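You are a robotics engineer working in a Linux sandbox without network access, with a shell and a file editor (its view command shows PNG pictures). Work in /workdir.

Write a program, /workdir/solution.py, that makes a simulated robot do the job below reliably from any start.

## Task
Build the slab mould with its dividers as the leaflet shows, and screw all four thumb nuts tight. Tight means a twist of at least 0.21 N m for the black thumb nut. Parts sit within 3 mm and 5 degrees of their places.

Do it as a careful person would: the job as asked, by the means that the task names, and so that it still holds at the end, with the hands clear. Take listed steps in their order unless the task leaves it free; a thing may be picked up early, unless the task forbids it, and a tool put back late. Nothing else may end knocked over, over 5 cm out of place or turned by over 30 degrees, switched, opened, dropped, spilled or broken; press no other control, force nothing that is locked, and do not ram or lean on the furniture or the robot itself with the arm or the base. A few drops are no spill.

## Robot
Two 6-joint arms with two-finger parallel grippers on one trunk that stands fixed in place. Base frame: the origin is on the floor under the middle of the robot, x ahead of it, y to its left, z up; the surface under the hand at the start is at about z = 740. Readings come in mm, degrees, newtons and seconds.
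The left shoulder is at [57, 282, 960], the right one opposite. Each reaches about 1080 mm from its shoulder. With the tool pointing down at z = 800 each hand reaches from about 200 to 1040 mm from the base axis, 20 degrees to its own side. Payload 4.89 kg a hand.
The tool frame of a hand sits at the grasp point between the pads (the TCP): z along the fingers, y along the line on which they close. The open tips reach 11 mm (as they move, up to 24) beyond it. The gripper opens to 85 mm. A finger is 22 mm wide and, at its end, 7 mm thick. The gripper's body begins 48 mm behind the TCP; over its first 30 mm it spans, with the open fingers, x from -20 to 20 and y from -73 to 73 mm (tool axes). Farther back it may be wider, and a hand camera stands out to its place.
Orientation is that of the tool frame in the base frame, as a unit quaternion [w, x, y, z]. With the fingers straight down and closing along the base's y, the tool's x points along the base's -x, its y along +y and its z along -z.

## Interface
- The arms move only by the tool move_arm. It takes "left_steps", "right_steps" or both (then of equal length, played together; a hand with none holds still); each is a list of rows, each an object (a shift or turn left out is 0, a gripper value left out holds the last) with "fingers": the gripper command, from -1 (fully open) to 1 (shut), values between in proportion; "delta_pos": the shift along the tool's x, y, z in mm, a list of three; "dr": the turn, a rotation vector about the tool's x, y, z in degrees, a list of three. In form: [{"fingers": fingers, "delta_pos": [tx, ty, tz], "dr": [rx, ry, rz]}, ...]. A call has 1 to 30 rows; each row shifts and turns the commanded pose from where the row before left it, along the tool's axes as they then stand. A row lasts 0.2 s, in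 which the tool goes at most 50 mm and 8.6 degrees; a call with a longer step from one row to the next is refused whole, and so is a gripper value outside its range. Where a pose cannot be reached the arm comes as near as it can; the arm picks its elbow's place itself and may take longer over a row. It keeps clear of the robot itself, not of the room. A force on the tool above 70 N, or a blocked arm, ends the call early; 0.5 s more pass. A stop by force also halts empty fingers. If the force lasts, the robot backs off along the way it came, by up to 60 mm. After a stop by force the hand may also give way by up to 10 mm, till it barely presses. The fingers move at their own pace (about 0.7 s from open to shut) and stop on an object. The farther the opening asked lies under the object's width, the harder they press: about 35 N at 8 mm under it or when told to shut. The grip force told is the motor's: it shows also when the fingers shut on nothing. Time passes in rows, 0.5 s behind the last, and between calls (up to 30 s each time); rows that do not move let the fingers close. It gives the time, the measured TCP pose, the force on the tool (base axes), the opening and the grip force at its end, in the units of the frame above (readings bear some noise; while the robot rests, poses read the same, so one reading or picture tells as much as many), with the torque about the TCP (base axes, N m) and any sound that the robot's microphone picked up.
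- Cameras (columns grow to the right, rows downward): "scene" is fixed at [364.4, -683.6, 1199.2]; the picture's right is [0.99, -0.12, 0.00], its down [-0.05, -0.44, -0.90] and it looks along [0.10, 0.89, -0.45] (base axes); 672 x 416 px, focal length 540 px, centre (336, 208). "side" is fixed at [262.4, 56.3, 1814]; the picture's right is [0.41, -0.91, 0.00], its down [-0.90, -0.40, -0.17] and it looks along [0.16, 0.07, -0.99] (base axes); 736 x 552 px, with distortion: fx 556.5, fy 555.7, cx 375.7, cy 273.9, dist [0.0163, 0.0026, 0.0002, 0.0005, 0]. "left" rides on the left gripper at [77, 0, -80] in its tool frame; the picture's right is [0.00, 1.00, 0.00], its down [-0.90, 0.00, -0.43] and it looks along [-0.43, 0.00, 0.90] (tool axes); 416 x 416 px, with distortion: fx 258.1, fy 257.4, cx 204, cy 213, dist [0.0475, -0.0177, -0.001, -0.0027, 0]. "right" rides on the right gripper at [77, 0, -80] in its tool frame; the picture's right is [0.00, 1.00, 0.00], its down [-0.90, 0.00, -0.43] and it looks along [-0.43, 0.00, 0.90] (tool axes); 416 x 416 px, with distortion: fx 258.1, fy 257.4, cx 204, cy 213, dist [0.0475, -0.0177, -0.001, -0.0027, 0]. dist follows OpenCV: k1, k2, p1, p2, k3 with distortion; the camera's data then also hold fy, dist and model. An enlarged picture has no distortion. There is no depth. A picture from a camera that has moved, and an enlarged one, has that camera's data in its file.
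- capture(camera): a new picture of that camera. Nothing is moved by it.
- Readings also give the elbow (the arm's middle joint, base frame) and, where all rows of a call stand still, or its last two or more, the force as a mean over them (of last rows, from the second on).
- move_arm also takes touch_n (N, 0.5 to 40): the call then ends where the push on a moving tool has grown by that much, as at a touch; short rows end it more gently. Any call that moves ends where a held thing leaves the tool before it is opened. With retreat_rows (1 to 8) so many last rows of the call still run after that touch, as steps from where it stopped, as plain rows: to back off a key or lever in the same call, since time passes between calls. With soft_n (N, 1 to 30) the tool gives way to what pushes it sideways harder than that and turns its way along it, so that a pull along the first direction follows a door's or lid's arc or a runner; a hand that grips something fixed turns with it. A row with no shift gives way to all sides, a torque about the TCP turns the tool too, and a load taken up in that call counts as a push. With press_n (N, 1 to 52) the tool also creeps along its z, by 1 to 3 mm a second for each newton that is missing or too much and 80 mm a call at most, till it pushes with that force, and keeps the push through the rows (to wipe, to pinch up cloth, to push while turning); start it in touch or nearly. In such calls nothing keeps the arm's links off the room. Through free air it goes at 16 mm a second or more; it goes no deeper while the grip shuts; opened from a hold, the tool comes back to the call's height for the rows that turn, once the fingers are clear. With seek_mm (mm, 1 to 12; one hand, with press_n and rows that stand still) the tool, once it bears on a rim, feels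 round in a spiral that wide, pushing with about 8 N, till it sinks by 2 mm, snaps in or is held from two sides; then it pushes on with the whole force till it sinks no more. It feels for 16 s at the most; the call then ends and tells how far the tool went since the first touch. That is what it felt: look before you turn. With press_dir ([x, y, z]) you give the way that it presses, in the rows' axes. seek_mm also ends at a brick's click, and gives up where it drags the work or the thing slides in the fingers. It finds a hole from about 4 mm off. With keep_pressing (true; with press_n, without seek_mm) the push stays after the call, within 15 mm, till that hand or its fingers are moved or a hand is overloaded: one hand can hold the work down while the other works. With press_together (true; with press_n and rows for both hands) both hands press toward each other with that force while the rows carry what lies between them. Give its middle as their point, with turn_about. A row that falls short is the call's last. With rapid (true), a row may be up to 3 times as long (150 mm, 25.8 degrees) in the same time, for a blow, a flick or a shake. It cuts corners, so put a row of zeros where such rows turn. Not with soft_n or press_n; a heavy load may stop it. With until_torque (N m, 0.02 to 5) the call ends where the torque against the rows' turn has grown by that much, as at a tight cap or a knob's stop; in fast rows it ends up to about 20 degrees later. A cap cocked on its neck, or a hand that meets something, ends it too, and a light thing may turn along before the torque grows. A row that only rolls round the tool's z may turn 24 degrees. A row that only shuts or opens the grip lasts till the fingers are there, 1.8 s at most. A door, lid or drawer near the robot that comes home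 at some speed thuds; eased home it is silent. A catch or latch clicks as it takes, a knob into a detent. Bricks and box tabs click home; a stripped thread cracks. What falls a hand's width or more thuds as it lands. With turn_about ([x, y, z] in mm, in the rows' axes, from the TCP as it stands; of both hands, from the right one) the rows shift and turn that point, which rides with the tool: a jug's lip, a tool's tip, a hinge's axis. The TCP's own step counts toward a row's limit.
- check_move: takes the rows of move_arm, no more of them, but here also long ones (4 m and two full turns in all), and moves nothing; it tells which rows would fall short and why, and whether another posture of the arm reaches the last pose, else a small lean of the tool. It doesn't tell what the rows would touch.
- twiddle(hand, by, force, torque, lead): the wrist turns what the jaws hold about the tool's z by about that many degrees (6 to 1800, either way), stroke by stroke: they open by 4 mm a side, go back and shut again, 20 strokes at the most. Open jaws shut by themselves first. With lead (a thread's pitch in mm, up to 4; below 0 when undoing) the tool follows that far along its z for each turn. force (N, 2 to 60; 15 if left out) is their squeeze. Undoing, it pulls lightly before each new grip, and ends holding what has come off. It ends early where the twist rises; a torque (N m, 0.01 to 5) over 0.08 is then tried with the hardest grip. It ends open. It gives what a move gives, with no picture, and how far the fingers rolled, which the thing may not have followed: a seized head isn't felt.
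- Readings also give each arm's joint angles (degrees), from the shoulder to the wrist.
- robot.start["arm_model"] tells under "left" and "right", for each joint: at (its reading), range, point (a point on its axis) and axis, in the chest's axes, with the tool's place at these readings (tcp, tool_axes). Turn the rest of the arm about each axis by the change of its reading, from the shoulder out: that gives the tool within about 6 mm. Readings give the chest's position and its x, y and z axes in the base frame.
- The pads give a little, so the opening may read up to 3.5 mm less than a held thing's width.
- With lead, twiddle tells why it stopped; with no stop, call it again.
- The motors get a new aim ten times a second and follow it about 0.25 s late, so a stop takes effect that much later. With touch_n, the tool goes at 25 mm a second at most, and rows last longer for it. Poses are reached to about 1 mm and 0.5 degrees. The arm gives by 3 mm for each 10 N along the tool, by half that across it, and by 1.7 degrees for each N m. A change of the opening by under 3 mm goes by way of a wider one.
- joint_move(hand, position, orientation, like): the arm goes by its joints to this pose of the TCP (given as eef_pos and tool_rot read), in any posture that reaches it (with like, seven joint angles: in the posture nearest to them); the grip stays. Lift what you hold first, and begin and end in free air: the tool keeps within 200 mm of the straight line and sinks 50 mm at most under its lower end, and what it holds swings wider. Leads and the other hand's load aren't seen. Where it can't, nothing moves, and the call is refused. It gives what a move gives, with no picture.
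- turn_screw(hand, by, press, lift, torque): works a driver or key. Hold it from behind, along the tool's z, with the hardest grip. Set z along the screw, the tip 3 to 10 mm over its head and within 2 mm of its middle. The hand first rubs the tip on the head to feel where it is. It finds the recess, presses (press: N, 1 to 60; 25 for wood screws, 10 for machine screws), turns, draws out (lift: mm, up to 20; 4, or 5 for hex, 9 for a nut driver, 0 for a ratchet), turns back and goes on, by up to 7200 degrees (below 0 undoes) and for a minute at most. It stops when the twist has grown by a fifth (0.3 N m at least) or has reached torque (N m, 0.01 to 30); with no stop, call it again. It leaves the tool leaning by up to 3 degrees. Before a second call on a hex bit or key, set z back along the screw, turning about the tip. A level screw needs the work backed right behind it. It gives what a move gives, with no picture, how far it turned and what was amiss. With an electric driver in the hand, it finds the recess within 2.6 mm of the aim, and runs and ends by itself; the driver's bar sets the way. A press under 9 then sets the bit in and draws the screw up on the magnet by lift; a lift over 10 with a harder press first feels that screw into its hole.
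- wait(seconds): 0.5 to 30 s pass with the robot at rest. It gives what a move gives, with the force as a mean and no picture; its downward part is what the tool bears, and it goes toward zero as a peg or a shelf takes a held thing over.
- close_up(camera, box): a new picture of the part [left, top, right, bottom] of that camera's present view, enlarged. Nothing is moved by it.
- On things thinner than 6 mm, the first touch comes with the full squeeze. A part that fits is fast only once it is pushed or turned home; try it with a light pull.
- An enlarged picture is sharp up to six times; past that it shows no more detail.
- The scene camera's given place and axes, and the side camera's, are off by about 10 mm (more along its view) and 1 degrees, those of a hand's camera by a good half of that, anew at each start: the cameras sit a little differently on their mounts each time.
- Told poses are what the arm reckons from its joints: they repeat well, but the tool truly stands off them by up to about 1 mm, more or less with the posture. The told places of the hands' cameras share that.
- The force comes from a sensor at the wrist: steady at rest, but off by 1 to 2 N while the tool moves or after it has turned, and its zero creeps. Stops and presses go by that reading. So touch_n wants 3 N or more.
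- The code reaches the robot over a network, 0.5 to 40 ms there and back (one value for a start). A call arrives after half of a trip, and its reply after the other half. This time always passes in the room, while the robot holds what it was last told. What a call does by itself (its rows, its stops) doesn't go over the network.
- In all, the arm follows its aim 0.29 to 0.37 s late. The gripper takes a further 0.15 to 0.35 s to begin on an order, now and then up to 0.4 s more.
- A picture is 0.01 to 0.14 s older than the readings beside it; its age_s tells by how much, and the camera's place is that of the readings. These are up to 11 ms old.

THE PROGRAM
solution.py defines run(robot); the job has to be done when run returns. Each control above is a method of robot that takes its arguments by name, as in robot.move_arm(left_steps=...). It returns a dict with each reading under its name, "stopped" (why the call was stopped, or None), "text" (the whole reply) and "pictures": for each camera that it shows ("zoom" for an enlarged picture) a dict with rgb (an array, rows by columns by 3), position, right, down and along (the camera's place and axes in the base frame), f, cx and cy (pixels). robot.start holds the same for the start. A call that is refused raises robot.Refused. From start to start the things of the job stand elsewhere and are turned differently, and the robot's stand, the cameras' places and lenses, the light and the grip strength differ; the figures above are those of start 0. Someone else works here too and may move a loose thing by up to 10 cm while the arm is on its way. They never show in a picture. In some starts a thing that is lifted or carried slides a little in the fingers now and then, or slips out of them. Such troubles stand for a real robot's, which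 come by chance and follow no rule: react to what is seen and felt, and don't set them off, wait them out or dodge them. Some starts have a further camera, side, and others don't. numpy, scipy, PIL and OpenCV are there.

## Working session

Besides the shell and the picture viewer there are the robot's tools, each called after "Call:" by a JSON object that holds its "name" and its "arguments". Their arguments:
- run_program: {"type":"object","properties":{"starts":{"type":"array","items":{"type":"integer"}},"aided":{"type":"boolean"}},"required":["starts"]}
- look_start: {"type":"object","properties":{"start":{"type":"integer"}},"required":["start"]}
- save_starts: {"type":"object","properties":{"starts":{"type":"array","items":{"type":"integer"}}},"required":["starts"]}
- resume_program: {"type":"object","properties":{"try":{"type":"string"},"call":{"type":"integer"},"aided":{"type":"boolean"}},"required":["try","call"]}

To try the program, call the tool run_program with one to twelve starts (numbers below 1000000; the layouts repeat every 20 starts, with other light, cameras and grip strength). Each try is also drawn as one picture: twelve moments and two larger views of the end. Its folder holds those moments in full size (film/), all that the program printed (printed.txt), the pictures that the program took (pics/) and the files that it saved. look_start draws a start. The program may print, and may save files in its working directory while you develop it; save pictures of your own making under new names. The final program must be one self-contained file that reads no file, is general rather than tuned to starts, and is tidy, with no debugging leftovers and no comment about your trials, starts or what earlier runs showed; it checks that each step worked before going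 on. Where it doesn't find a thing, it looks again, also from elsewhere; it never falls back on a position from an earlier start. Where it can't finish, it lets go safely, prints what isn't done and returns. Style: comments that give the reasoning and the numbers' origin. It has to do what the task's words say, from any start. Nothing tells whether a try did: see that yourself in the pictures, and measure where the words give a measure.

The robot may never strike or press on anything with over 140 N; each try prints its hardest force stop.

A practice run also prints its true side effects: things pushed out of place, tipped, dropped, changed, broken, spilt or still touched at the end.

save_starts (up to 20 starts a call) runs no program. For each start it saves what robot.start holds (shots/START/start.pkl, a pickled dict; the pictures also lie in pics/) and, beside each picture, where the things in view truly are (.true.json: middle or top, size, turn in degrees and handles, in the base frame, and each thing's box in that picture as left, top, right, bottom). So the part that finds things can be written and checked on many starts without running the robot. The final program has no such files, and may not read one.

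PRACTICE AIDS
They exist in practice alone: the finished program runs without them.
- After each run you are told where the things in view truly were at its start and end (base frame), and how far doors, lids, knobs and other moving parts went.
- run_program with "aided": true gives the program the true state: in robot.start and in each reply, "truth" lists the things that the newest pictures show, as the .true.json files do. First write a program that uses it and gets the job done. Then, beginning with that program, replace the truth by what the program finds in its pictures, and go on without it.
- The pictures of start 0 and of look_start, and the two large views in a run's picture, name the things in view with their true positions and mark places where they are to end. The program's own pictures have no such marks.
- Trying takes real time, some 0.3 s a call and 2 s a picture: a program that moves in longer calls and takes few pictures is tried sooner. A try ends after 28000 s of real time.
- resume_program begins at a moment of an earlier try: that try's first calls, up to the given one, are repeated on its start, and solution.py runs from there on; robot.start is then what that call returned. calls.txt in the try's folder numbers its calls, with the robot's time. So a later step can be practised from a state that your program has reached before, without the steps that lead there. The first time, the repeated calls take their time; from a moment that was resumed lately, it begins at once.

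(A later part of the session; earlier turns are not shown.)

```bash
cd /workdir; ls; wc -l src/*.py dev/*.py
```

```text
dev
pics
runs
shots
solution.py
src
src_020
start0
view
    88 src/a_geometry.py
    84 src/b_kit.py
   189 src/c_vision.py
   181 src/d_fit.py
   214 src/e_hand.py
   747 src/f_job.py
    48 dev/calib.py
    39 dev/cols.py
     5 dev/ed.py
    48 dev/explib.py
   103 dev/harness.py
    19 dev/layouts.py
    31 dev/meas.py
    14 dev/mont.py
    28 dev/off.py
    20 dev/off_state.py
     9 dev/ramp.py
    17 dev/stats.py
    10 dev/summ.py
    12 dev/t_survey.py
    11 dev/tile.py
    30 dev/x_drop.py
    18 dev/x_insert.py
    37 dev/x_nut.py
     1 dev/x_nutlook.py
    25 dev/x_play.py
    24 dev/x_prof.py
    18 dev/x_side.py
    21 dev/x_tri.py
    36 dev/x_zone.py
  2127 total
```

```bash
cd /workdir; cat src/a_geometry.py src/b_kit.py
```

```text
"""Builds the slab mould as its leaflet shows and screws the four thumb nuts tight.

Order of the leaflet: long walls over the studs (grooves inward), short walls into those
grooves (their own grooves inward), long dividers (slots up), short dividers (slots down),
battens over the studs, thumb nuts.

The fits have about a millimetre of play, so all is measured with the hand cameras. Each is
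first calibrated on the base's purple liner. A part is then measured in the fingers and its
seat on the mould with the same camera, so that the errors that remain mostly cancel.

Lengths are in mm, angles in degrees. A pose is a 4 x 4 matrix. A part's frame has its origin
in the middle of its top face, x along it and z up; grooves open toward +y.
"""
import itertools
import math

import cv2
import numpy as np
from scipy.optimize import least_squares
from scipy.spatial.transform import Rotation


class Trouble(Exception):
    """A step did not work; the caller may try it another way."""


class GiveUp(Exception):
    """There is no further way to try."""


# ---------------------------------------------------------------------------- geometry

def pose(x=0.0, y=0.0, z=0.0, yaw=0.0, pitch=0.0, roll=0.0):
    frame = np.eye(4)
    frame[:3, :3] = Rotation.from_euler("ZYX", [yaw, pitch, roll], degrees=True).as_matrix()
    frame[:3, 3] = x, y, z
    return frame


def angles(frame):
    """Yaw, pitch and roll, as pose() takes them."""
    return Rotation.from_matrix(frame[:3, :3]).as_euler("ZYX", degrees=True)


def yaw_of(frame):
    return math.degrees(math.atan2(frame[1, 0], frame[0, 0]))


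def wrap(angle, period=360.0):
    return (angle + period / 2) % period - period / 2


def inv(frame):
    return np.linalg.inv(frame)


def apply(frame, points):
    return np.asarray(points, float) @ frame[:3, :3].T + frame[:3, 3]


def nudge(step):
    """The pose for a shift (mm) and a rotation vector (degrees), given as six numbers."""
    frame = np.eye(4)
    frame[:3, :3] = Rotation.from_rotvec(step[3:], degrees=True).as_matrix()
    frame[:3, 3] = step[:3]
    return frame


def at_height(frame, z):
    frame = frame.copy()
    frame[2, 3] = z
    return frame


def raised(frame, by):
    return at_height(frame, frame[2, 3] + by)


def shifted(frame, x=0.0, y=0.0):
    """The pose, moved along the base's axes."""
    return pose(x, y) @ frame


def apart(a, b):
    """The level distance between two poses."""
    return float(np.linalg.norm(a[:2, 3] - b[:2, 3]))


# ---------------------------------------------------------------------------- the kit
# Sizes are as measured in close-ups of the parts. The mould's frame has its origin in the
# middle of the liner's surface, x along the long walls and z up.

BASE_SIZE = (296.0, 204.0)
LINER_OVER_TABLE = 17.0
STUD_X, STUD_Y, STUD_TOP = 132.0, 89.0, 67.0
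STUD_SHOULDER = 55.0        # where the thread ends and the wider shank begins
THREAD_PITCH = 1.25
WALL_TOP = 45.0
SHORT_WALL_X = 115.5        # middle of the long walls' 16.2 mm grooves
LONG_DIVIDER_Y = 27.0       # middle of the short walls' 5.2 mm grooves
SHORT_DIVIDER_X = (-66.0, -22.0, 22.0, 66.0)    # the long dividers' 5.2 mm slots
DIVIDER_TOP = 62.0          # their slots are half as deep
CHAMFER = 1.5               # on the dividers' corners and slot mouths


def edge(start, end, z=0.0):
    """Rows of (x, y, z, outward normal x, y) along an edge that has the part on its left.

    Short edges get as many as 8 points, since they alone fix a part's place along its length.
    """
    start, end = np.array(start, float), np.array(end, float)
    length = np.linalg.norm(end - start)
    way = (end - start) / length
    margin = min(1.5, 0.3 * length)     # corners are rounded
    steps = np.linspace(margin, length - margin, max(8, int(length / 1.5)))
    return np.array([[*(start + s * way), z, way[1], -way[0]] for s in steps])


def circle(x, radius, hole=False, count=36):
    turn = np.linspace(0, 2 * math.pi, count, endpoint=False)
    rim = np.c_[np.cos(turn), np.sin(turn)]
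    return np.c_[rim * radius + [x, 0], np.zeros(count), -rim if hole else rim]


def bar(length, width, notches=(), notch_width=0.0, notch_depth=0.0):
    """The outline of a rectangle with notches in its +y side."""
    x, y = length / 2, width / 2
    corners = [(-x, y), (-x, -y), (x, -y), (x, y)]
    for middle in sorted(notches, reverse=True):
        right, left = middle + notch_width / 2, middle - notch_width / 2
        corners += [(right, y), (right, y - notch_depth), (left, y - notch_depth), (left, y)]
    return np.vstack([edge(a, b) for a, b in zip(corners, corners[1:] + corners[:1])])


def divider_top(length):
    """The outline of a 4 mm sheet's top edge, within its bevels; its ends show at the foot of their chamfers."""
    outline = bar(length, 3.7)
    outline[np.abs(outline[:, 3]) > 0.5, 2] = -CHAMFER
    return outline


class Kind:
    """A kind of part.

    rest: the height of its top over the table where it waits. grip_depth: how far the
    fingertips go down its sides. landmark: how far from its middle a groove, hole or end lies;
    seen from straight above, that tells its place whatever its exact height.
    """

    def __init__(self, name, size, outline, rest, grip_depth, landmark=0.0, grooved=False):
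        self.name, self.outline, self.rest, self.grooved = name, outline, rest, grooved
        self.length, self.width, self.height = size
        self.grip_depth, self.landmark = grip_depth, landmark
        self.opening = self.width + 8       # the battens lie as little as 19 mm apart


LONG_WALL = Kind("long wall", (292, 20, 45),
                 np.vstack([bar(292, 20, (-SHORT_WALL_X, SHORT_WALL_X), 16.2, 5),
                            circle(-STUD_X, 4.8, True), circle(STUD_X, 4.8, True)]),
                 rest=45, grip_depth=32, landmark=SHORT_WALL_X, grooved=True)
SHORT_WALL = Kind("short wall", (167, 15, 45), bar(167, 15, (-LONG_DIVIDER_Y, LONG_DIVIDER_Y), 5.2, 4),
                  rest=45, grip_depth=32, landmark=75.5, grooved=True)
LONG_DIVIDER = Kind("long divider", (223, 4, 62), divider_top(223), rest=74, grip_depth=28, landmark=103.5)
SHORT_DIVIDER = Kind("short divider", (157, 4, 62), divider_top(157), rest=74, grip_depth=28, landmark=70.5)
BATTEN = Kind("batten", (204, 28, 14),
              np.vstack([bar(204, 28), circle(-STUD_Y, 4.9, True), circle(STUD_Y, 4.9, True)]),
              rest=14, grip_depth=11, landmark=STUD_Y)
NUT = Kind("thumb nut", (29, 29, 18), np.vstack([circle(0, 13.5, count=60), circle(0, 4.3, True)]),
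           rest=18, grip_depth=12)
LINER_OUTLINE = bar(214, 156)
```

```bash
cd /workdir; cat src/c_vision.py src/d_fit.py
```

```text
# ---------------------------------------------------------------------------- pictures

TABLE_COLOUR = np.array([80.0, 98.0, 114.0])    # the table's blue at an average exposure


class View:
    """An undistorted picture, with the camera's told pose and the error of its mount."""

    def __init__(self, picture, mount, gains):
        self.rgb = (picture["rgb"] * gains).astype(np.float32)
        axes = np.stack([picture["right"], picture["down"], picture["along"]], axis=1)
        self.told = np.eye(4)
        self.told[:3, :3] = Rotation.from_matrix(axes).as_matrix()
        self.told[:3, 3] = picture["position"]
        self.mount = mount
        self.focal = picture["f"]
        # The told centre counts from the picture's corner, arrays from the first pixel's middle.
        self.centre = np.array([picture["cx"], picture["cy"]]) - 0.5

    @property
    def camera(self):
        return self.told @ self.mount

    def slopes(self, points):
        """The points' directions from the camera, as right and down over along."""
        local = apply(inv(self.camera), points)
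        return local[..., :2] / np.maximum(local[..., 2:], 1e-3)

    def colours(self, points):
        """The colours seen at a two-dimensional array of points; NaN outside the picture."""
        pixels = (self.slopes(points) * self.focal + self.centre).astype(np.float32)
        return cv2.remap(self.rgb, pixels[..., 0], pixels[..., 1], cv2.INTER_LINEAR,
                         borderMode=cv2.BORDER_CONSTANT, borderValue=(np.nan,) * 3)


def white_balance(rgb, otherwise):
    """Factors that undo a picture's exposure and colour cast, going by the table's blue."""
    pixels = rgb.reshape(-1, 3).astype(float)
    red, green, blue = pixels.T
    table = (blue > 1.15 * red) & (blue > 1.05 * green) & (green > 1.05 * red) & (green > 35)
    return TABLE_COLOUR / np.median(pixels[table], axis=0) if table.mean() > 0.1 else otherwise


def ramp(value, low, high):
    return np.clip((value - low) / (high - low), 0, 1)


def likeness(rgb, what):
    """How much each colour is that of a kind's top face, of the liner or of the table.

    Hue picks the material. Brightness then sets a top face apart from the sides under it,
    which get about two thirds of its light.
    """
    red, green, blue = np.moveaxis(np.nan_to_num(rgb) + 1.0, -1, 0)
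    wood = ramp(red / blue, 1.2, 1.4)
    if what == "table":
        return ramp(blue / red, 1.15, 1.3) * ramp(blue / green, 1.0, 1.08) * ramp(green / red, 1.0, 1.1)
    if what in ("liner", "shaded liner"):
        lit = ramp(green, 50, 80) if what == "liner" else ramp(green, 18, 30)
        return ramp(red / green, 1.02, 1.1) * ramp(blue / green, 1.08, 1.18) * lit
    if what is LONG_WALL:
        return wood * ramp(green / red, 0.73, 0.79) * red / 210
    if what is SHORT_WALL:
        return wood * ramp(green / red, 0.82, 0.77) * red / 210
    if what is BATTEN:
        return ramp(red / blue, 1.1, 1.3) * ramp(green / red, 0.86, 0.8) * ramp(red, 215, 180) * ramp(red, 60, 110)
    if what is SHORT_DIVIDER:
        return ramp(green / red, 1.2, 1.4) * ramp(green / blue, 0.92, 0.98) * green / 200
    low, high = np.minimum(np.minimum(red, green), blue), np.maximum(np.maximum(red, green), blue)
    if what is LONG_DIVIDER or what == "white":
        return ramp(low / high, 0.75, 0.85) * low / 220
    return np.maximum(ramp(low / high, 0.76, 0.86) * ramp(high, 150, 120), ramp(high, 40, 28)) * (high > 1)


class Plan:
    """A map of one level plane, stitched from views; each spot from the view most overhead."""

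    def __init__(self, views, z, low, high, cell):
        self.z, self.low, self.cell = z, np.array(low, float), cell
        x, y = np.meshgrid(np.arange(low[0], high[0], cell), np.arange(low[1], high[1], cell))
        self.points = np.stack([x, y, np.full_like(x, z)], axis=-1)
        self.rgb = np.full(self.points.shape, np.nan, np.float32)
        nearest = np.full(x.shape, np.inf)
        for view in views:
            rgb = view.colours(self.points)
            right, down = np.moveaxis(view.slopes(self.points), -1, 0)
            # The open fingers fill the picture's lower corners, the palm its lower edge.
            clear = ((down < 0.08) | (np.abs(right) < 0.26)) & (down < 0.68)
            offset = np.linalg.norm(self.points[..., :2] - view.camera[:2, 3], axis=-1)
            better = clear & np.isfinite(rgb[..., 0]) & (offset < nearest)
            self.rgb[better], nearest[better] = rgb[better], offset[better]

    def likeness(self, what):
        return likeness(self.rgb, what).astype(np.float32)

    def _disc(self, width):
        return cv2.getStructuringElement(cv2.MORPH_ELLIPSE, (int(width / self.cell) | 1,) * 2)

    def _patches(self, what, solid):
        """A mask of the patches of a colour that are at least `solid` wide."""
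        return cv2.morphologyEx((self.likeness(what) > 0.6).astype(np.uint8), cv2.MORPH_OPEN, self._disc(solid))

    def _hull(self, patches, margin):
        mask = np.zeros_like(patches)
        if patches.any():
            cv2.fillConvexPoly(mask, cv2.convexHull(cv2.findNonZero(patches)), 1)
        return cv2.dilate(mask, self._disc(2 * margin)) > 0

    def table(self, margin):
        """A mask of the table's blue top with all that stands on it, and a margin round it."""
        return self._hull(self._patches("table", 10), margin)

    def leaflet(self):
        """A mask of the leaflet: the largest group of broad white patches over the table."""
        patches = self._patches("white", 20) * self.table(0)
        if patches.any():
            count, labels = cv2.connectedComponents(cv2.dilate(patches, self._disc(70)))
            patches *= labels == np.bincount(labels[patches > 0], minlength=count).argmax()
        return self._hull(patches, 8)

    def liner(self):
        """The liner's pose, from the rectangle round its purple; None if none has its size."""
        # Dividers cut the liner into shaded fields, up to 30 mm apart as seen.
        for colour, bridge in (("liner", 4), ("liner", 30), ("shaded liner", 30)):
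            size = int(bridge / self.cell) | 1
            joined = cv2.morphologyEx(self._patches(colour, 6), cv2.MORPH_CLOSE, np.ones((size, size), np.uint8))
            for contour in cv2.findContours(joined, cv2.RETR_EXTERNAL, cv2.CHAIN_APPROX_SIMPLE)[0]:
                middle, sides, turn = cv2.minAreaRect(contour)
                if abs(max(sides) * self.cell - 214) < 18 and abs(min(sides) * self.cell - 156) < 15:
                    turn += 0 if sides[0] > sides[1] else 90
                    return pose(*(self.low + np.array(middle) * self.cell), self.z, turn % 180)
        return None

    def find(self, kind, allowed):
        """(score, pose) of the things of a kind that stand within a mask, the best first."""
        strength = self.likeness(kind) * allowed
        score, turn = self._discs(strength) if kind is NUT else self._bars(strength, kind)
        found = []
        while score.max() > 0.25 and len(found) < 6:
            best = np.unravel_index(score.argmax(), score.shape)
            place = pose(*self.points[best], turn[best])
            found.append((float(score[best]), place))
            local = np.abs(apply(inv(place), self.points))
            score[(local[..., 0] < kind.length * 0.8) & (local[..., 1] < kind.width / 2 + 18)] = 0
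        return found

    def _discs(self, strength):
        """Per spot: a nut-sized disc's likeness less that of the ring round it."""
        half = int(26 / self.cell)
        radius = np.hypot(*np.mgrid[-half:half + 1, -half:half + 1]) * self.cell
        disc, ring = radius < 13, (radius > 19) & (radius < 26)
        kernel = (disc / disc.sum() - 1.5 * ring / ring.sum()).astype(np.float32)
        return cv2.filter2D(strength, -1, kernel), np.zeros_like(strength)

    def _bars(self, strength, kind):
        """Per spot: the score and turn of the bar that fits best.

        A bar has its colour in all four quarters of its length, and less of it beyond both
        sides and both ends.
        """
        score, turns = np.zeros_like(strength), np.zeros_like(strength)
        rows, columns = np.nonzero(strength > 0.3)
        if len(rows) < 20:
            return score, turns
        middle, radius = cv2.minEnclosingCircle(np.c_[columns, rows].astype(np.float32))
        size = int(2 * radius + 40 / self.cell)
        length, width, band = kind.length / self.cell, kind.width / self.cell, 4 / self.cell

        def mean(image, long, wide, *offsets):
            blurred = cv2.blur(image, (int(long) | 1, int(wide) | 1))
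            return [np.roll(blurred, (round(dy), round(dx)), (0, 1)) for dx, dy in offsets]

        for turn in np.arange(0, 180, 1.0 if kind.width < 10 else 2.0):
            warp = cv2.getRotationMatrix2D(middle, turn, 1.0)
            warp[:, 2] += size / 2 - np.array(middle)
            image = cv2.warpAffine(strength, warp, (size, size))
            quarters = mean(image, 0.23 * length, 0.7 * width,
                            *[(share * length, 0) for share in (-0.36, -0.12, 0.12, 0.36)])
            inside = np.minimum.reduce(quarters)
            sides = mean(image, 0.9 * length, band, (0, width / 2 + band), (0, -width / 2 - band))
            ends = mean(image, band, 0.7 * width, (length / 2 + 1.5 * band, 0), (-length / 2 - 1.5 * band, 0))
            around = sides + ends
            fit = (inside - sum(around) / 4) * (np.maximum.reduce(around) < 0.9 * inside)
            fit = cv2.warpAffine(fit, warp, strength.shape[::-1], flags=cv2.INTER_LINEAR | cv2.WARP_INVERSE_MAP)
            turns[fit > score] = turn
            score = np.maximum(score, fit)
        return score, turns


# ---------------------------------------------------------------------------- fitting outlines

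# Which of a pose's six numbers (shift x, y, z; turn about x, y, z) a fit may change.
SHIFT, LEVEL, LEVEL_AND_HEIGHT, IN_FINGERS = (0, 1), (0, 1, 5), (0, 1, 2, 5), (0, 1, 2, 4, 5)


class Edges:
    """What one view shows across an outline, `reach` to either side of each of its points.

    strength tells, per point and offset, how sharply the colour leaves that of the top face.
    That colour is known by `what` the thing is; with `local`, it is taken from just inside each point.
    """

    def __init__(self, view, frame, outline, what, reach, local):
        points = apply(frame, outline[:, :3])
        camera = view.camera[:3, 3]
        self.pixel = float(np.median(np.linalg.norm(points - camera, axis=1))) / view.focal
        step = max(self.pixel / 2, reach / 80)
        blur = max(1.2 * self.pixel, step)
        count = int((reach + 3 * blur) / step) + 1
        self.offsets = np.arange(-count, count + 1) * step
        normals = outline[:, 3:] @ frame[:3, :2].T
        lines = points[:, None] + self.offsets[:, None] * normals[:, None]
        sideways = np.cross(normals, frame[:3, 2])[:, None]
        rgb = np.mean([view.colours(lines + s * sideways) for s in (-0.3, 0, 0.3)], axis=0)
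        seen = np.isfinite(rgb[:, np.abs(self.offsets) < 4 * blur]).all(axis=(1, 2))
        self.outline, rgb = outline[seen], rgb[seen]
        self.rays = (points[seen] - camera) @ frame[:3, :3]
        self.strength = np.zeros(rgb.shape[:2], np.float32)
        if seen.any():
            like = likeness(rgb, what)
            if local:
                own = rgb[:, self.offsets < -reach].mean(axis=1, keepdims=True)
            else:
                own = np.median(np.nan_to_num(rgb[like >= 0.9 * np.percentile(like, 95)]), axis=0)
            # The difference saturates, so that the top's own edge beats stronger ones beyond it.
            away = 130 * np.tanh(np.linalg.norm(rgb - own, axis=-1) / 130)
            # A chamfer is lit otherwise than the top, so its foot is told by the hue alone.
            chamfered = self.outline[:, 2] < 0
            away[chamfered] = -130 * ramp(like[chamfered], 0, 0.45)
            away = cv2.GaussianBlur(away, (6 * int(blur / step) + 3, 1), blur / step)
            self.strength = np.nan_to_num(np.gradient(away, axis=1)) * (2.5 * blur / step)     # a step's height
            self.strength[:, np.abs(self.offsets) > reach] = 0

    def levers(self):
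        """How far each edge point seems to move along its normal, per mm and degree of the part."""
        normals = self.outline[:, 3:]
        parallax = -np.sum(normals * self.rays[:, :2], axis=1) / self.rays[:, 2]
        shift = np.c_[normals, parallax]
        return np.c_[shift, np.radians(np.cross(self.outline[:, :3], shift))]

    def peaks(self):
        """Each point's strongest edge: its offset, and whether it stands out from the grain."""
        rows = np.arange(len(self.strength))
        best = 1 + self.strength[:, 1:-1].argmax(axis=1)
        before, peak, after = (self.strength[rows, best + k] for k in (-1, 0, 1))
        between = 0.5 * (after - before) / np.maximum(2 * peak - before - after, 1e-6)
        return self.offsets[best] + between * (self.offsets[1] - self.offsets[0]), peak > 12


def vote(edges, search, turns):
    """The level shift and turn, within `search` mm, that lays the outline on the most edges."""
    cell = search / 12
    span = max(np.abs(e.outline[:, :2]).max() for e in edges)
    grid = np.arange(-12, 13) * cell
    steps = np.array(list(itertools.product(grid, grid, np.degrees(grid[::2] / span) if turns else [0.0])))
    votes = np.zeros(len(steps))
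    for e in edges:
        step = e.offsets[1] - e.offsets[0]
        strength = cv2.dilate(np.maximum(e.strength, 0), np.ones((1, int(cell / step) | 1), np.uint8))
        strength += cv2.blur(strength, (int(2 * cell / step) | 1, 1))
        index = np.rint((steps @ e.levers()[:, LEVEL].T - e.offsets[0]) / step).astype(int)
        votes += strength[np.arange(len(strength)), np.clip(index, 0, len(e.offsets) - 1)].sum(axis=1)
    x, y, turn = steps[votes.argmax()]
    return pose(x, y, yaw=turn)


class Fit:
    """The pose at which an outline lies on the edges that the views show.

    With `search`, the guess may be off by that many mm. matches holds, per view, the outline's
    rows that found their edge and that edge's offsets. along and across are the shares that
    did so, of the points in view that fix the part's x and its y.
    """

    def __init__(self, views, frame, outline, what, free, search=0.0, reach=1.5):
        self.pose, self.matches, self.along, self.across = frame, [], 0.0, 0.0

        def measure(distance, local=False):
            found = [(view, Edges(view, self.pose, outline, what, distance, local)) for view in views]
            return [(view, e) for view, e in found if len(e.outline)]

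        if search:
            edges = [e for _, e in measure(1.3 * search)]
            if not edges:
                return
            self.pose = self.pose @ vote(edges, search, 5 in free)
        for distance, local in ((reach, False), (reach, False), (max(0.9, reach / 2), True), (max(0.7, reach / 3), True)):
            found = measure(distance, local)
            if not found:
                return
            levers = np.vstack([e.levers()[:, free] for _, e in found])
            # Bevels make a top face look a little narrower all round; that is fitted as well.
            levers = np.c_[levers, np.ones(len(levers))]
            offsets, clear = map(np.concatenate, zip(*[e.peaks() for _, e in found]))
            pixel = np.concatenate([np.full(len(e.outline), e.pixel) for _, e in found])
            slack = 0.15 + 0.3 * pixel      # rounded edges, and the picture's resolution
            step = np.zeros(len(free) + 1)
            firmness = np.diag([0.5] * len(free) + [1e6 if 2 in free else 30.0])
            for spread in (6, 4, 2, 1, 1, 1):
                weight = clear / slack ** 2 / (1 + ((offsets - levers @ step) / (spread * slack)) ** 2) ** 2
                normal = levers.T @ (levers * weight[:, None]) + firmness
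                step = np.linalg.solve(normal, levers.T @ (weight * offsets))
            full = np.zeros(6)
            full[list(free)] = step[:-1]
            self.growth = step[-1]  #DEV
            before, self.pose = self.pose, self.pose @ nudge(full)
        good = clear & (np.abs(offsets - levers @ step) < 2.5 * slack)
        rows = np.vstack([e.outline for _, e in found])
        lengthwise = np.abs(rows[:, 3]) > 0.7
        self.along = good[lengthwise].sum() / max(lengthwise.sum(), 6)
        self.across = good[~lengthwise].sum() / max(np.sum(~lengthwise), 6)
        spots = apply(before, rows[:, :3] + offsets[:, None] * np.c_[rows[:, 3:], np.zeros(len(rows))])
        owner = np.concatenate([np.full(len(e.outline), k) for k, (_, e) in enumerate(found)])
        self.matches = [(view, rows[good & (owner == k)], spots[good & (owner == k)])
                        for k, (view, _) in enumerate(found)]

    def sure(self, share=0.5):
        return min(self.along, self.across) >= share

    def __str__(self):  #DEV
        return f"{show(self.pose)} along {self.along:.2f} across {self.across:.2f} g {getattr(self, 'growth', 0):.2f}"  #DEV


def find_stud(view, frame, search):
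    """The middle of a stud's tip, within `search` mm of a pose; None if there is none.

    The tip is a mirror, of any grey. It is told by being a flat of one colour, 6 mm across,
    with other colours all round it: those of its chamfer.
    """
    cell, half = 0.1, int(10 * search) + 50
    y, x = np.mgrid[-half:half + 1, -half:half + 1] * cell
    rgb = np.nan_to_num(view.colours(apply(frame, np.stack([x, y, 0 * x], axis=-1))))
    rgb = cv2.GaussianBlur(rgb, (0, 0), 1.0)
    disc = (np.hypot(*np.mgrid[-28:29, -28:29]) * cell < 2.75).astype(np.float32)
    mean = cv2.filter2D(rgb, -1, disc / disc.sum())
    spread = np.sqrt(np.maximum(cv2.filter2D(rgb ** 2, -1, disc / disc.sum()) - mean ** 2, 0).sum(axis=-1))
    rim = [np.roll(rgb, (round(radius * math.sin(turn)), round(radius * math.cos(turn))), (0, 1))
           for turn in np.linspace(0, 2 * math.pi, 24, endpoint=False) for radius in (33, 45)]
    contrast = np.mean([np.tanh(np.linalg.norm(colour - mean, axis=-1) / 25) for colour in rim], axis=0)
    grey = mean.min(axis=-1) > 0.75 * mean.max(axis=-1)
    score = cv2.GaussianBlur(contrast - spread / 30, (0, 0), 1.0) * grey * (np.hypot(x, y) < search)
    best = np.unravel_index(score.argmax(), score.shape)
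    note(f"   stud score {score[best]:.2f} contrast {contrast[best]:.2f} spread {spread[best]:.1f}")  #DEV
    return apply(frame, [x[best], y[best], 0]) if score[best] > 0.35 else None


def near(outline, point, radius):
    return outline[np.linalg.norm(outline[:, :2] - point[:2], axis=1) < radius]


def solve_mount(sightings, mount, liner):
    """The camera mount's error and the liner's pose that best explain all sightings of it.

    A sighting is (told camera pose, outline rows, their directions in the camera's frame).
    """
    def misses(values):
        result = []
        for told, rows, rays in sightings:
            camera = inv(liner @ pose(*values[6:])) @ told @ nudge(values[:6])
            rays = rays @ camera[:3, :3].T
            hits = camera[:3, 3] - rays * (camera[2, 3] / rays[:, 2:])
            result.append(np.sum((hits[:, :2] - rows[:, :2]) * rows[:, 3:], axis=1))
        # The mount is off by some 6 mm and 0.6 degrees; this holds it while views are few.
        return np.concatenate(result + [0.1 * values[:6] / [6, 6, 6, 0.6, 0.6, 0.6]])

    first = np.r_[mount[:3, 3], Rotation.from_matrix(mount[:3, :3]).as_rotvec(degrees=True), np.zeros(4)]
    solution = least_squares(misses, first, loss="soft_l1", f_scale=0.4)
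    return nudge(solution.x[:6]), liner @ pose(*solution.x[6:]), float(np.median(np.abs(solution.fun)))
```

```bash
cd /workdir; cat src/e_hand.py; cat dev/harness.py; cat dev/build.sh dev/ed.py
```

```text
# ---------------------------------------------------------------------------- the hands
# A hand's frame is its tool frame turned so that z points up from the fingers: it equals the
# base's axes when the fingers point down and the camera is on the robot's side.

TOOL_AXES = np.diag([-1.0, 1.0, -1.0])
CAMERA_ON_HAND = np.array([[0, 0.9028, 0.4301, -77], [1, 0, 0, 0], [0, 0.4301, -0.9028, 80], [0, 0, 0, 1]])
CAMERA_LEAN = 25.5          # pitching the hand by this much makes its camera look straight down
PICTURE_SIZE = 416
FULL_GAP = 85.0
TIP_REACH = 24.0            # of the fingertips beyond the TCP, at openings under 40 mm
WRIST_HEIGHT = 242.0        # of the wrist over the TCP, from the arm's model
WRIST_OFFSET = 127.0        # of the wrist from the arm's plane, from the arm's model


def gripper_outline(gap):
    """Points on the gripper's flanks, in the hand's frame, as measured in a picture from the side."""
    heights = np.arange(0, 96, 1.5)     # over the fingertips
    flank = np.interp(heights, [0, 7, 37, 44, 60, 95], np.r_[gap / 2 + np.array([7, 13, 13, 32, 37]), 67])
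    return np.array([(x * (11 if z < 37 else 18), side * y, z - TIP_REACH)
                     for y, z in zip(flank, heights) for side in (-1, 1) for x in (-1, -0.5, 0, 0.5, 1)])


class Hand:
    def __init__(self, robot, side):
        self.robot, self.side = robot, side
        self.outward = 1 if side == "left" else -1
        self.axis = np.array(robot.start["chest position"]) + robot.start["arm_model"][side]["point"][0]
        self.mount, self.gains = np.eye(4), np.ones(3)
        self.held = None
        self.liner_height = None    # as this hand sees it, once its camera is calibrated
        self._read(robot.start)
        self.aim = self.pose        # the commanded pose, which the rows of a call start from

    def _read(self, reply):
        w, x, y, z = reply[self.side + "_tool_rot"]
        self.pose = np.eye(4)
        self.pose[:3, :3] = Rotation.from_quat([x, y, z, w]).as_matrix() @ TOOL_AXES
        self.pose[:3, 3] = reply[self.side + "_eef_pos"]
        self.gap = reply[self.side + "_finger_gap"]
        self.force = np.array(reply[self.side + "_force"])
        self.torque = np.array(reply[self.side + "_wrist_torque"])
        self.reply = reply

    @property
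    def lens(self):
        """The camera's place in the hand's frame."""
        return (CAMERA_ON_HAND @ self.mount)[:3, 3]

    def stretch(self, goal):
        """The level distance from the arm's axis to its wrist; its links allow up to 900 mm."""
        return float(np.linalg.norm(apply(goal, [0, 0, WRIST_HEIGHT])[:2] - self.axis[:2]))

    def heading(self, goal):
        """The yaw that puts the last joint in the middle of its range of 170 degrees either way."""
        dx, dy = goal[:2, 3] - self.axis[:2]
        return math.degrees(math.atan2(dy, dx) + self.outward * math.asin(min(1.0, WRIST_OFFSET / math.hypot(dx, dy))))

    def can_roll_to(self, goal):
        return abs(yaw_of(goal)) < 125 and abs(yaw_of(goal) - self.heading(goal)) < 155

    def can_go(self, *goals):
        """Whether the arm gets through these poses without meeting the robot itself."""
        path = []
        for goal in goals:
            path += self.line(path[-1] if path else self.aim, goal, speed=250, turn=45, eased=False)
        return "every row is in reach" in self.robot.check_move(**{self.side + "_steps": self._rows(path)})["text"]

    def has_lost(self, held):
        """Fingers that are told to shut close up when the part leaves them."""
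        return self.gap < held.kind.width / 2 or "left the tool" in (self.reply["stopped"] or "")

    def _rows(self, path):
        rows = []
        for here, there in zip([self.aim] + path, path):
            step = inv(here) @ there
            turn = Rotation.from_matrix(step[:3, :3]).as_rotvec(degrees=True)
            rows.append({"delta_pos": (TOOL_AXES @ step[:3, 3]).tolist(), "dr": (TOOL_AXES @ turn).tolist()})
        return rows

    def follow(self, path, still=2, gap=None, **options):
        """Moves through poses, a row each, and rests for `still` rows. False if it was stopped."""
        rows = self._rows(path) + [{"delta_pos": [0, 0, 0]} for _ in range(still)]
        if gap is not None:
            rows[0]["fingers"] = 1 - 2 * gap / FULL_GAP
        for first in range(0, len(rows), 30):
            self._read(self.robot.move_arm(**{self.side + "_steps": rows[first:first + 30]}, **options))
            if self.reply["stopped"]:
                note("stopped:", self.reply["stopped"])  #DEV
                self.aim = self.pose
            if self.held is not None and self.has_lost(self.held):
                lost, self.held = self.held, None
                raise Trouble(f"the {lost.kind.name} has slipped out of the fingers")
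            if self.reply["stopped"]:
                return False
        self.aim = path[-1] if path else self.aim
        return True

    def line(self, start, goal, speed=45.0, turn=8.0, eased=True):
        """Poses from start to goal, `speed` mm or `turn` degrees a row, within the last joint's range."""
        def numbers(frame):
            yaw, pitch, roll = angles(frame)
            return np.r_[frame[:3, 3], self.heading(frame) + wrap(yaw - self.heading(frame)), pitch, roll]

        first, last = numbers(start), numbers(goal)
        rows = max(np.linalg.norm(last[:3] - first[:3]) / speed, np.abs(last[3:] - first[3:]).sum() / turn)
        steps = np.ones(max(1, math.ceil(rows)))
        if eased and rows > 0.4:
            steps = np.r_[0.3, 0.6, steps[1:], 0.6, 0.3]
        return [pose(*(first + share * (last - first))) for share in np.cumsum(steps) / steps.sum()]

    def go(self, *goals, speed=45.0, gap=None):
        """Moves through free air, by straight lines; raises Trouble if it does not get there."""
        path = []
        for goal in goals:
            path += self.line(path[-1] if path else self.aim, goal, speed)
        if not self.follow(path, gap=gap):
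            raise Trouble(f"the {self.side} arm was stopped on its way: {self.reply['stopped']}")
        # Poses are reached to 1 mm and half a degree; more shows that the aim was lost track of.
        for retry in (True, False):
            miss = inv(goals[-1]) @ self.pose
            if np.linalg.norm(miss[:3, 3]) < 1.8 and np.abs(angles(miss)).max() < 0.8:
                return
            note("missed by", show(miss))  #DEV
            self.aim = self.pose
            if retry and np.linalg.norm(miss[:3, 3]) < 12:
                self.follow(self.line(self.aim, goals[-1], speed))
            elif np.linalg.norm(miss[:3, 3]) > 4:
                raise Trouble(f"the {self.side} arm cannot reach {np.round(goals[-1][:3, 3])}")

    def travel(self, goal, over, gap=None):
        """Goes to a pose by a way that keeps the TCP at least as high as `over` while it moves level."""
        goals = [goal]
        if apart(self.aim, goal) > 8 or abs(yaw_of(self.aim) - yaw_of(goal)) > 8:
            goals = [at_height(self.aim, over)] if self.aim[2, 3] < over - 1 else []
            goals += [at_height(goal, over), goal] if goal[2, 3] < over - 1 else [goal]
        self.go(*goals, gap=gap)

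    def align(self, goal, points, tolerance):
        """Goes to a pose so that points that ride with the hand are within tolerance, level.

        The arm aims in steps of 1 mm and half a degree, on a grid that lies differently after
        each larger move. So the hand backs off and comes in again until the rest is small.
        """
        for attempt in range(9):
            miss = np.abs(apply(inv(goal) @ self.pose, points) - points)[:, :2].max()
            if miss < tolerance + 0.04 * attempt:
                note("  align", attempt, f"{miss:.2f}")  #DEV
                return
            # Part of each miss is taken as an error in the reckoned aim, the rest as the grid's.
            error = inv(self.aim) @ self.pose
            self.aim = self.aim @ pose(*(0.4 * np.r_[error[:3, 3], angles(error)]))
            self.follow([goal @ pose(1.5, 1.5, 4, yaw=2.0), goal])

    def feel(self, goal, speed, touch):
        """Goes toward a pose, `speed` mm a row, till the push has grown by `touch` newtons. True if it did."""
        return not self.follow(self.line(self.aim, goal, speed, eased=False), still=0, touch_n=touch)

    def feel_down(self, to_z, speed, touch=4.0):
        return self.feel(at_height(self.aim, to_z), speed, touch)

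    def tare(self):
        """Takes the force and torque in free air as zero.

        After a turn of the wrist the sensor reads up to 6 N off, until a call that feels for a
        touch; so such a call comes first.
        """
        self.follow([raised(self.aim, 0.2)], still=0, touch_n=20)
        self.follow([], still=3)
        self.zero = self.force, self.torque

    def load(self):
        """The force and the torque on the tool since tare(), in the hand's axes."""
        axes = self.pose[:3, :3]
        return (self.force - self.zero[0]) @ axes, (self.torque - self.zero[1]) @ axes

    def open_to(self, gap):
        self._read(self.robot.move_arm(**{self.side + "_steps": [{"fingers": 1 - 2 * gap / FULL_GAP}]}))

    def twiddle(self, by, torque):
        """Screws a nut down, stroke by stroke. Gives the degrees turned and whether that twist was reached."""
        self._read(self.robot.twiddle(hand=self.side, by=by, force=15, torque=torque, lead=THREAD_PITCH))
        self.aim = self.pose
        return self.reply["fingers rolled"], "rose to the torque" in (self.reply["stopped"] or "")

    def _picture(self, box):
        return self.robot.close_up(camera=self.side, box=box)["pictures"]["zoom"]

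    def look(self):
        """The whole picture. It is asked for as an enlargement, since these have no distortion."""
        picture = self._picture([0, 0, PICTURE_SIZE, PICTURE_SIZE])
        self.gains = white_balance(picture["rgb"], self.gains)
        return View(picture, self.mount, self.gains)

    def zoom(self, points, margin):
        """An enlarged picture of the points, with a margin in mm round them."""
        lens = self.robot.start["pictures"][self.side]
        local = apply(inv(self.pose @ CAMERA_ON_HAND @ self.mount), np.atleast_2d(points))
        depth = np.maximum(local[:, 2:], 20.0)
        slopes = local[:, :2] / depth
        slopes *= 1 + lens["dist"][0] * np.sum(slopes ** 2, axis=1, keepdims=True)
        pixels, rim = slopes * lens["f"] + [lens["cx"], lens["cy"]], margin * lens["f"] / depth
        low = np.clip((pixels - rim).min(axis=0), 0, PICTURE_SIZE)
        high = np.clip((pixels + rim).max(axis=0), 0, PICTURE_SIZE)
        # Enlargements are sharp up to six times.
        size = math.ceil(min(max(np.max(high - low), PICTURE_SIZE / 6), PICTURE_SIZE))
        left, top = (int(c) for c in np.clip((low + high - size) / 2, 0, PICTURE_SIZE - size))
        return View(self._picture([left, top, left + size, top + size]), self.mount, self.gains)

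    def over(self, point, height, yaw=0.0, pitch=0.0, ahead=0.0, aside=0.0):
        """The hand's pose with its camera `height` over a point, which lies `ahead` and `aside` of it."""
        goal = pose(*point, yaw) @ pose(-ahead, -aside, height, pitch=pitch)
        return goal @ pose(*-self.lens)




# ============ DEV harness: counts calls, saves state, resumes
import pickle, os, traceback, json as _json
class _Counting:
    def __init__(self, robot, n=0):
        self._r, self.n, self.start, self.Refused = robot, n, robot.start, robot.Refused
    def __getattr__(self, name):
        f = getattr(self._r, name)
        def call(**kw):
            self.n += 1
            r = f(**kw)
            if _CFG.get("verbose"):
                if name != "close_up": note("   [%d] %s" % (self.n, name), " | ".join(l for l in r["text"].split("\n") if not l.startswith(("left_", "right_", "chest"))), {k: v for k, v in r.items() if not k.startswith(("left_", "right_", "chest", "text", "pictures", "truth"))})
            if "truth" in r and name == "close_up": _watch(r)
            return r
        return call
_known, _last, _job = {}, {}, []
_NAMES = {"long wall": "long mould wall", "short wall": "short mould wall", "batten": "dark batten", "thumb nut": "black thumb nut"}
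def _watch(r):
    job = _job[0]; h = job.active; mine = None
    if h is not None and h.held is not None:
        c = [t for t in r["truth"] if t["name"] == _NAMES.get(h.held.kind.name, h.held.kind.name)]
        c = [t for t in c if np.linalg.norm(np.array(t["centre"]) - h.pose[:3, 3]) < 75]
        if c:
            mine = min(c, key=lambda t: np.linalg.norm(np.array(t["centre"]) - h.pose[:3, 3]))
            l = np.r_[apply(inv(h.pose), mine["centre"]), mine["tilt"]]
            if _last.get("id") != id(h.held) or np.abs(l - _last["l"]).max() > 1.6:
                note("  TRUE in hand" if _last.get("id") != id(h.held) else "!!TRUE slid", np.round(l, 1), "zext", mine["foot_top_z"][1] - mine["foot_top_z"][0], "call", job.robot.n)
                _last.update(id=id(h.held), l=l)
    for t in r["truth"]:
        if t is mine: continue
        k = _known.setdefault(t["name"], [])
        p = np.array(t["centre"])
        if not k or min(np.linalg.norm(p - q) for q in k) > 6:
            inm = job.mould is not None and np.all(np.abs(apply(inv(job.mould), p)[:2]) < (140, 95)) and "base" not in t["name"]
            if job.guesses and not inm and np.linalg.norm(p - h.pose[:3, 3]) > 45 or t["tilt"] > 3:
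                note("!!TRUE new place", t["name"], t["centre"], "yaw", t["yaw"], "tilt", t["tilt"], "call", job.robot.n, "t", h.reply["time"])
            k.append(p)
_CFG = _json.load(open("/workdir/dev/cfg.json"))
def _pack(o):
    if isinstance(o, View):
        return ("View", dict(o.__dict__, rgb=o.rgb.astype(np.float16)))
    return o
def _save(job):
    kinds = {k.name: v for k, v in job.guesses.items()}
    hands = {h.side: {k: v for k, v in h.__dict__.items() if k not in ("robot", "reply", "held")} for h in (job.left, job.right)}
    rest = {k: v for k, v in job.__dict__.items() if k not in ("robot", "left", "right", "active", "guesses", "overview", "steps", "done")}
    rest["done"] = [s.name for s in job.done]
    st = dict(hands=hands, guesses=kinds, overview=[_pack(v)[1] for v in job.overview], rest=rest, active=job.active.side,
              n=job.robot.n, start={k: job.robot.start[k] for k in ("arm_model", "chest position")},
              lens={s: {k: v for k, v in job.robot.start["pictures"][s].items() if k != "rgb"} for s in ("left", "right")})
    pickle.dump(st, open("state_%d.pkl" % job.robot.n, "wb"))
    _json.dump([float(c) for h in (job.left, job.right) for c in h.pose[:3, 3]], open("state_%d.json" % job.robot.n, "w"))
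    note("#### saved at call", job.robot.n, "done", len(job.done), "t", job.active.reply["time"])
def _load(robot):
    import glob
    here = np.r_[robot.start["left_eef_pos"], robot.start["right_eef_pos"]]
    fs = sorted(glob.glob("/workdir/runs/*/state_*.json"), reverse=True)
    path = next(f for f in fs if np.abs(np.array(_json.load(open(f))) - here).max() < 0.45)[:-4] + "pkl"
    note("resuming", path)
    st = pickle.load(open(path, "rb"))
    robot.n = st["n"]
    first = dict(robot.start); first.update(st["start"]); first["pictures"] = st["lens"]
    r = robot._r.wait(seconds=0.5); robot.n += 1
    for k, v in r.items():
        if k != "pictures": first.setdefault(k, v)
    robot.start = first
    job = Job(robot)
    for h in (job.left, job.right):
        h.__dict__.update(st["hands"][h.side])
    job.__dict__.update(st["rest"]); job.active = getattr(job, st["active"])
    job.done = [s for step in job.steps for s in step if s.name in job.done]
    if job.home is None: job.home = job.mould[:2, 3]
    names = {k.name: k for k in (LONG_WALL, SHORT_WALL, LONG_DIVIDER, SHORT_DIVIDER, BATTEN, NUT)}
    job.guesses = {names[k]: v for k, v in st["guesses"].items()}
    for d in st["overview"]:
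        v = View.__new__(View); v.__dict__.update(d); v.rgb = v.rgb.astype(np.float32); job.overview.append(v)
    return job
_attempt = Job.attempt
def _wrapped(self, *a):
    if _CFG.get("save", True) and self.overview: _save(self)
    if len(self.done) >= _CFG.get("stop_after", 99): raise SystemExit
    return _attempt(self, *a)
Job.attempt = _wrapped
_log = []
def note(*w):
    _log.append(" ".join(str(x) for x in w)); open("log.txt", "a").write(_log[-1] + "\n")
def run(robot):
    robot = _Counting(robot)
    try:
        job = _load(robot) if robot.start["time"] > 1 else Job(robot)
        _job.append(job)
        if _CFG.get("skip"): job.steps = [s for s in job.steps if not any(w in s[0].name for w in _CFG["skip"])]
        if _CFG.get("exec"):
            exec(open(_CFG["exec"]).read(), dict(globals(), job=job, robot=robot))
        else:
            job.work()
            note("ALL DONE", job.active.reply["time"])
    except SystemExit:
        pass
    except Exception:
        note(traceback.format_exc()); print(traceback.format_exc()[-250:])
#!/bin/bash
# dev/build.sh [extra.py]  -> solution.py with DEV lines
cd /workdir; cat src/[a-z]_*.py $1 > solution.py; python3 -m py_compile solution.py && rm -rf __pycache__
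def sub(path, old, new):
    s=open(path).read(); assert s.count(old)==1,(path,old[:50],s.count(old)); open(path,'w').write(s.replace(old,new))
def between(path,a,b,new):
    s=open(path).read(); i=s.index(a); j=s.index(b,i); open(path,'w').write(s[:i]+new+s[j:])
J='/workdir/src/f_job.py'; H='/workdir/src/e_hand.py'; F='/workdir/src/d_fit.py'; V='/workdir/src/c_vision.py'; K='/workdir/src/b_kit.py'; G='/workdir/src/a_geometry.py'; D='/workdir/dev/harness.py'
```

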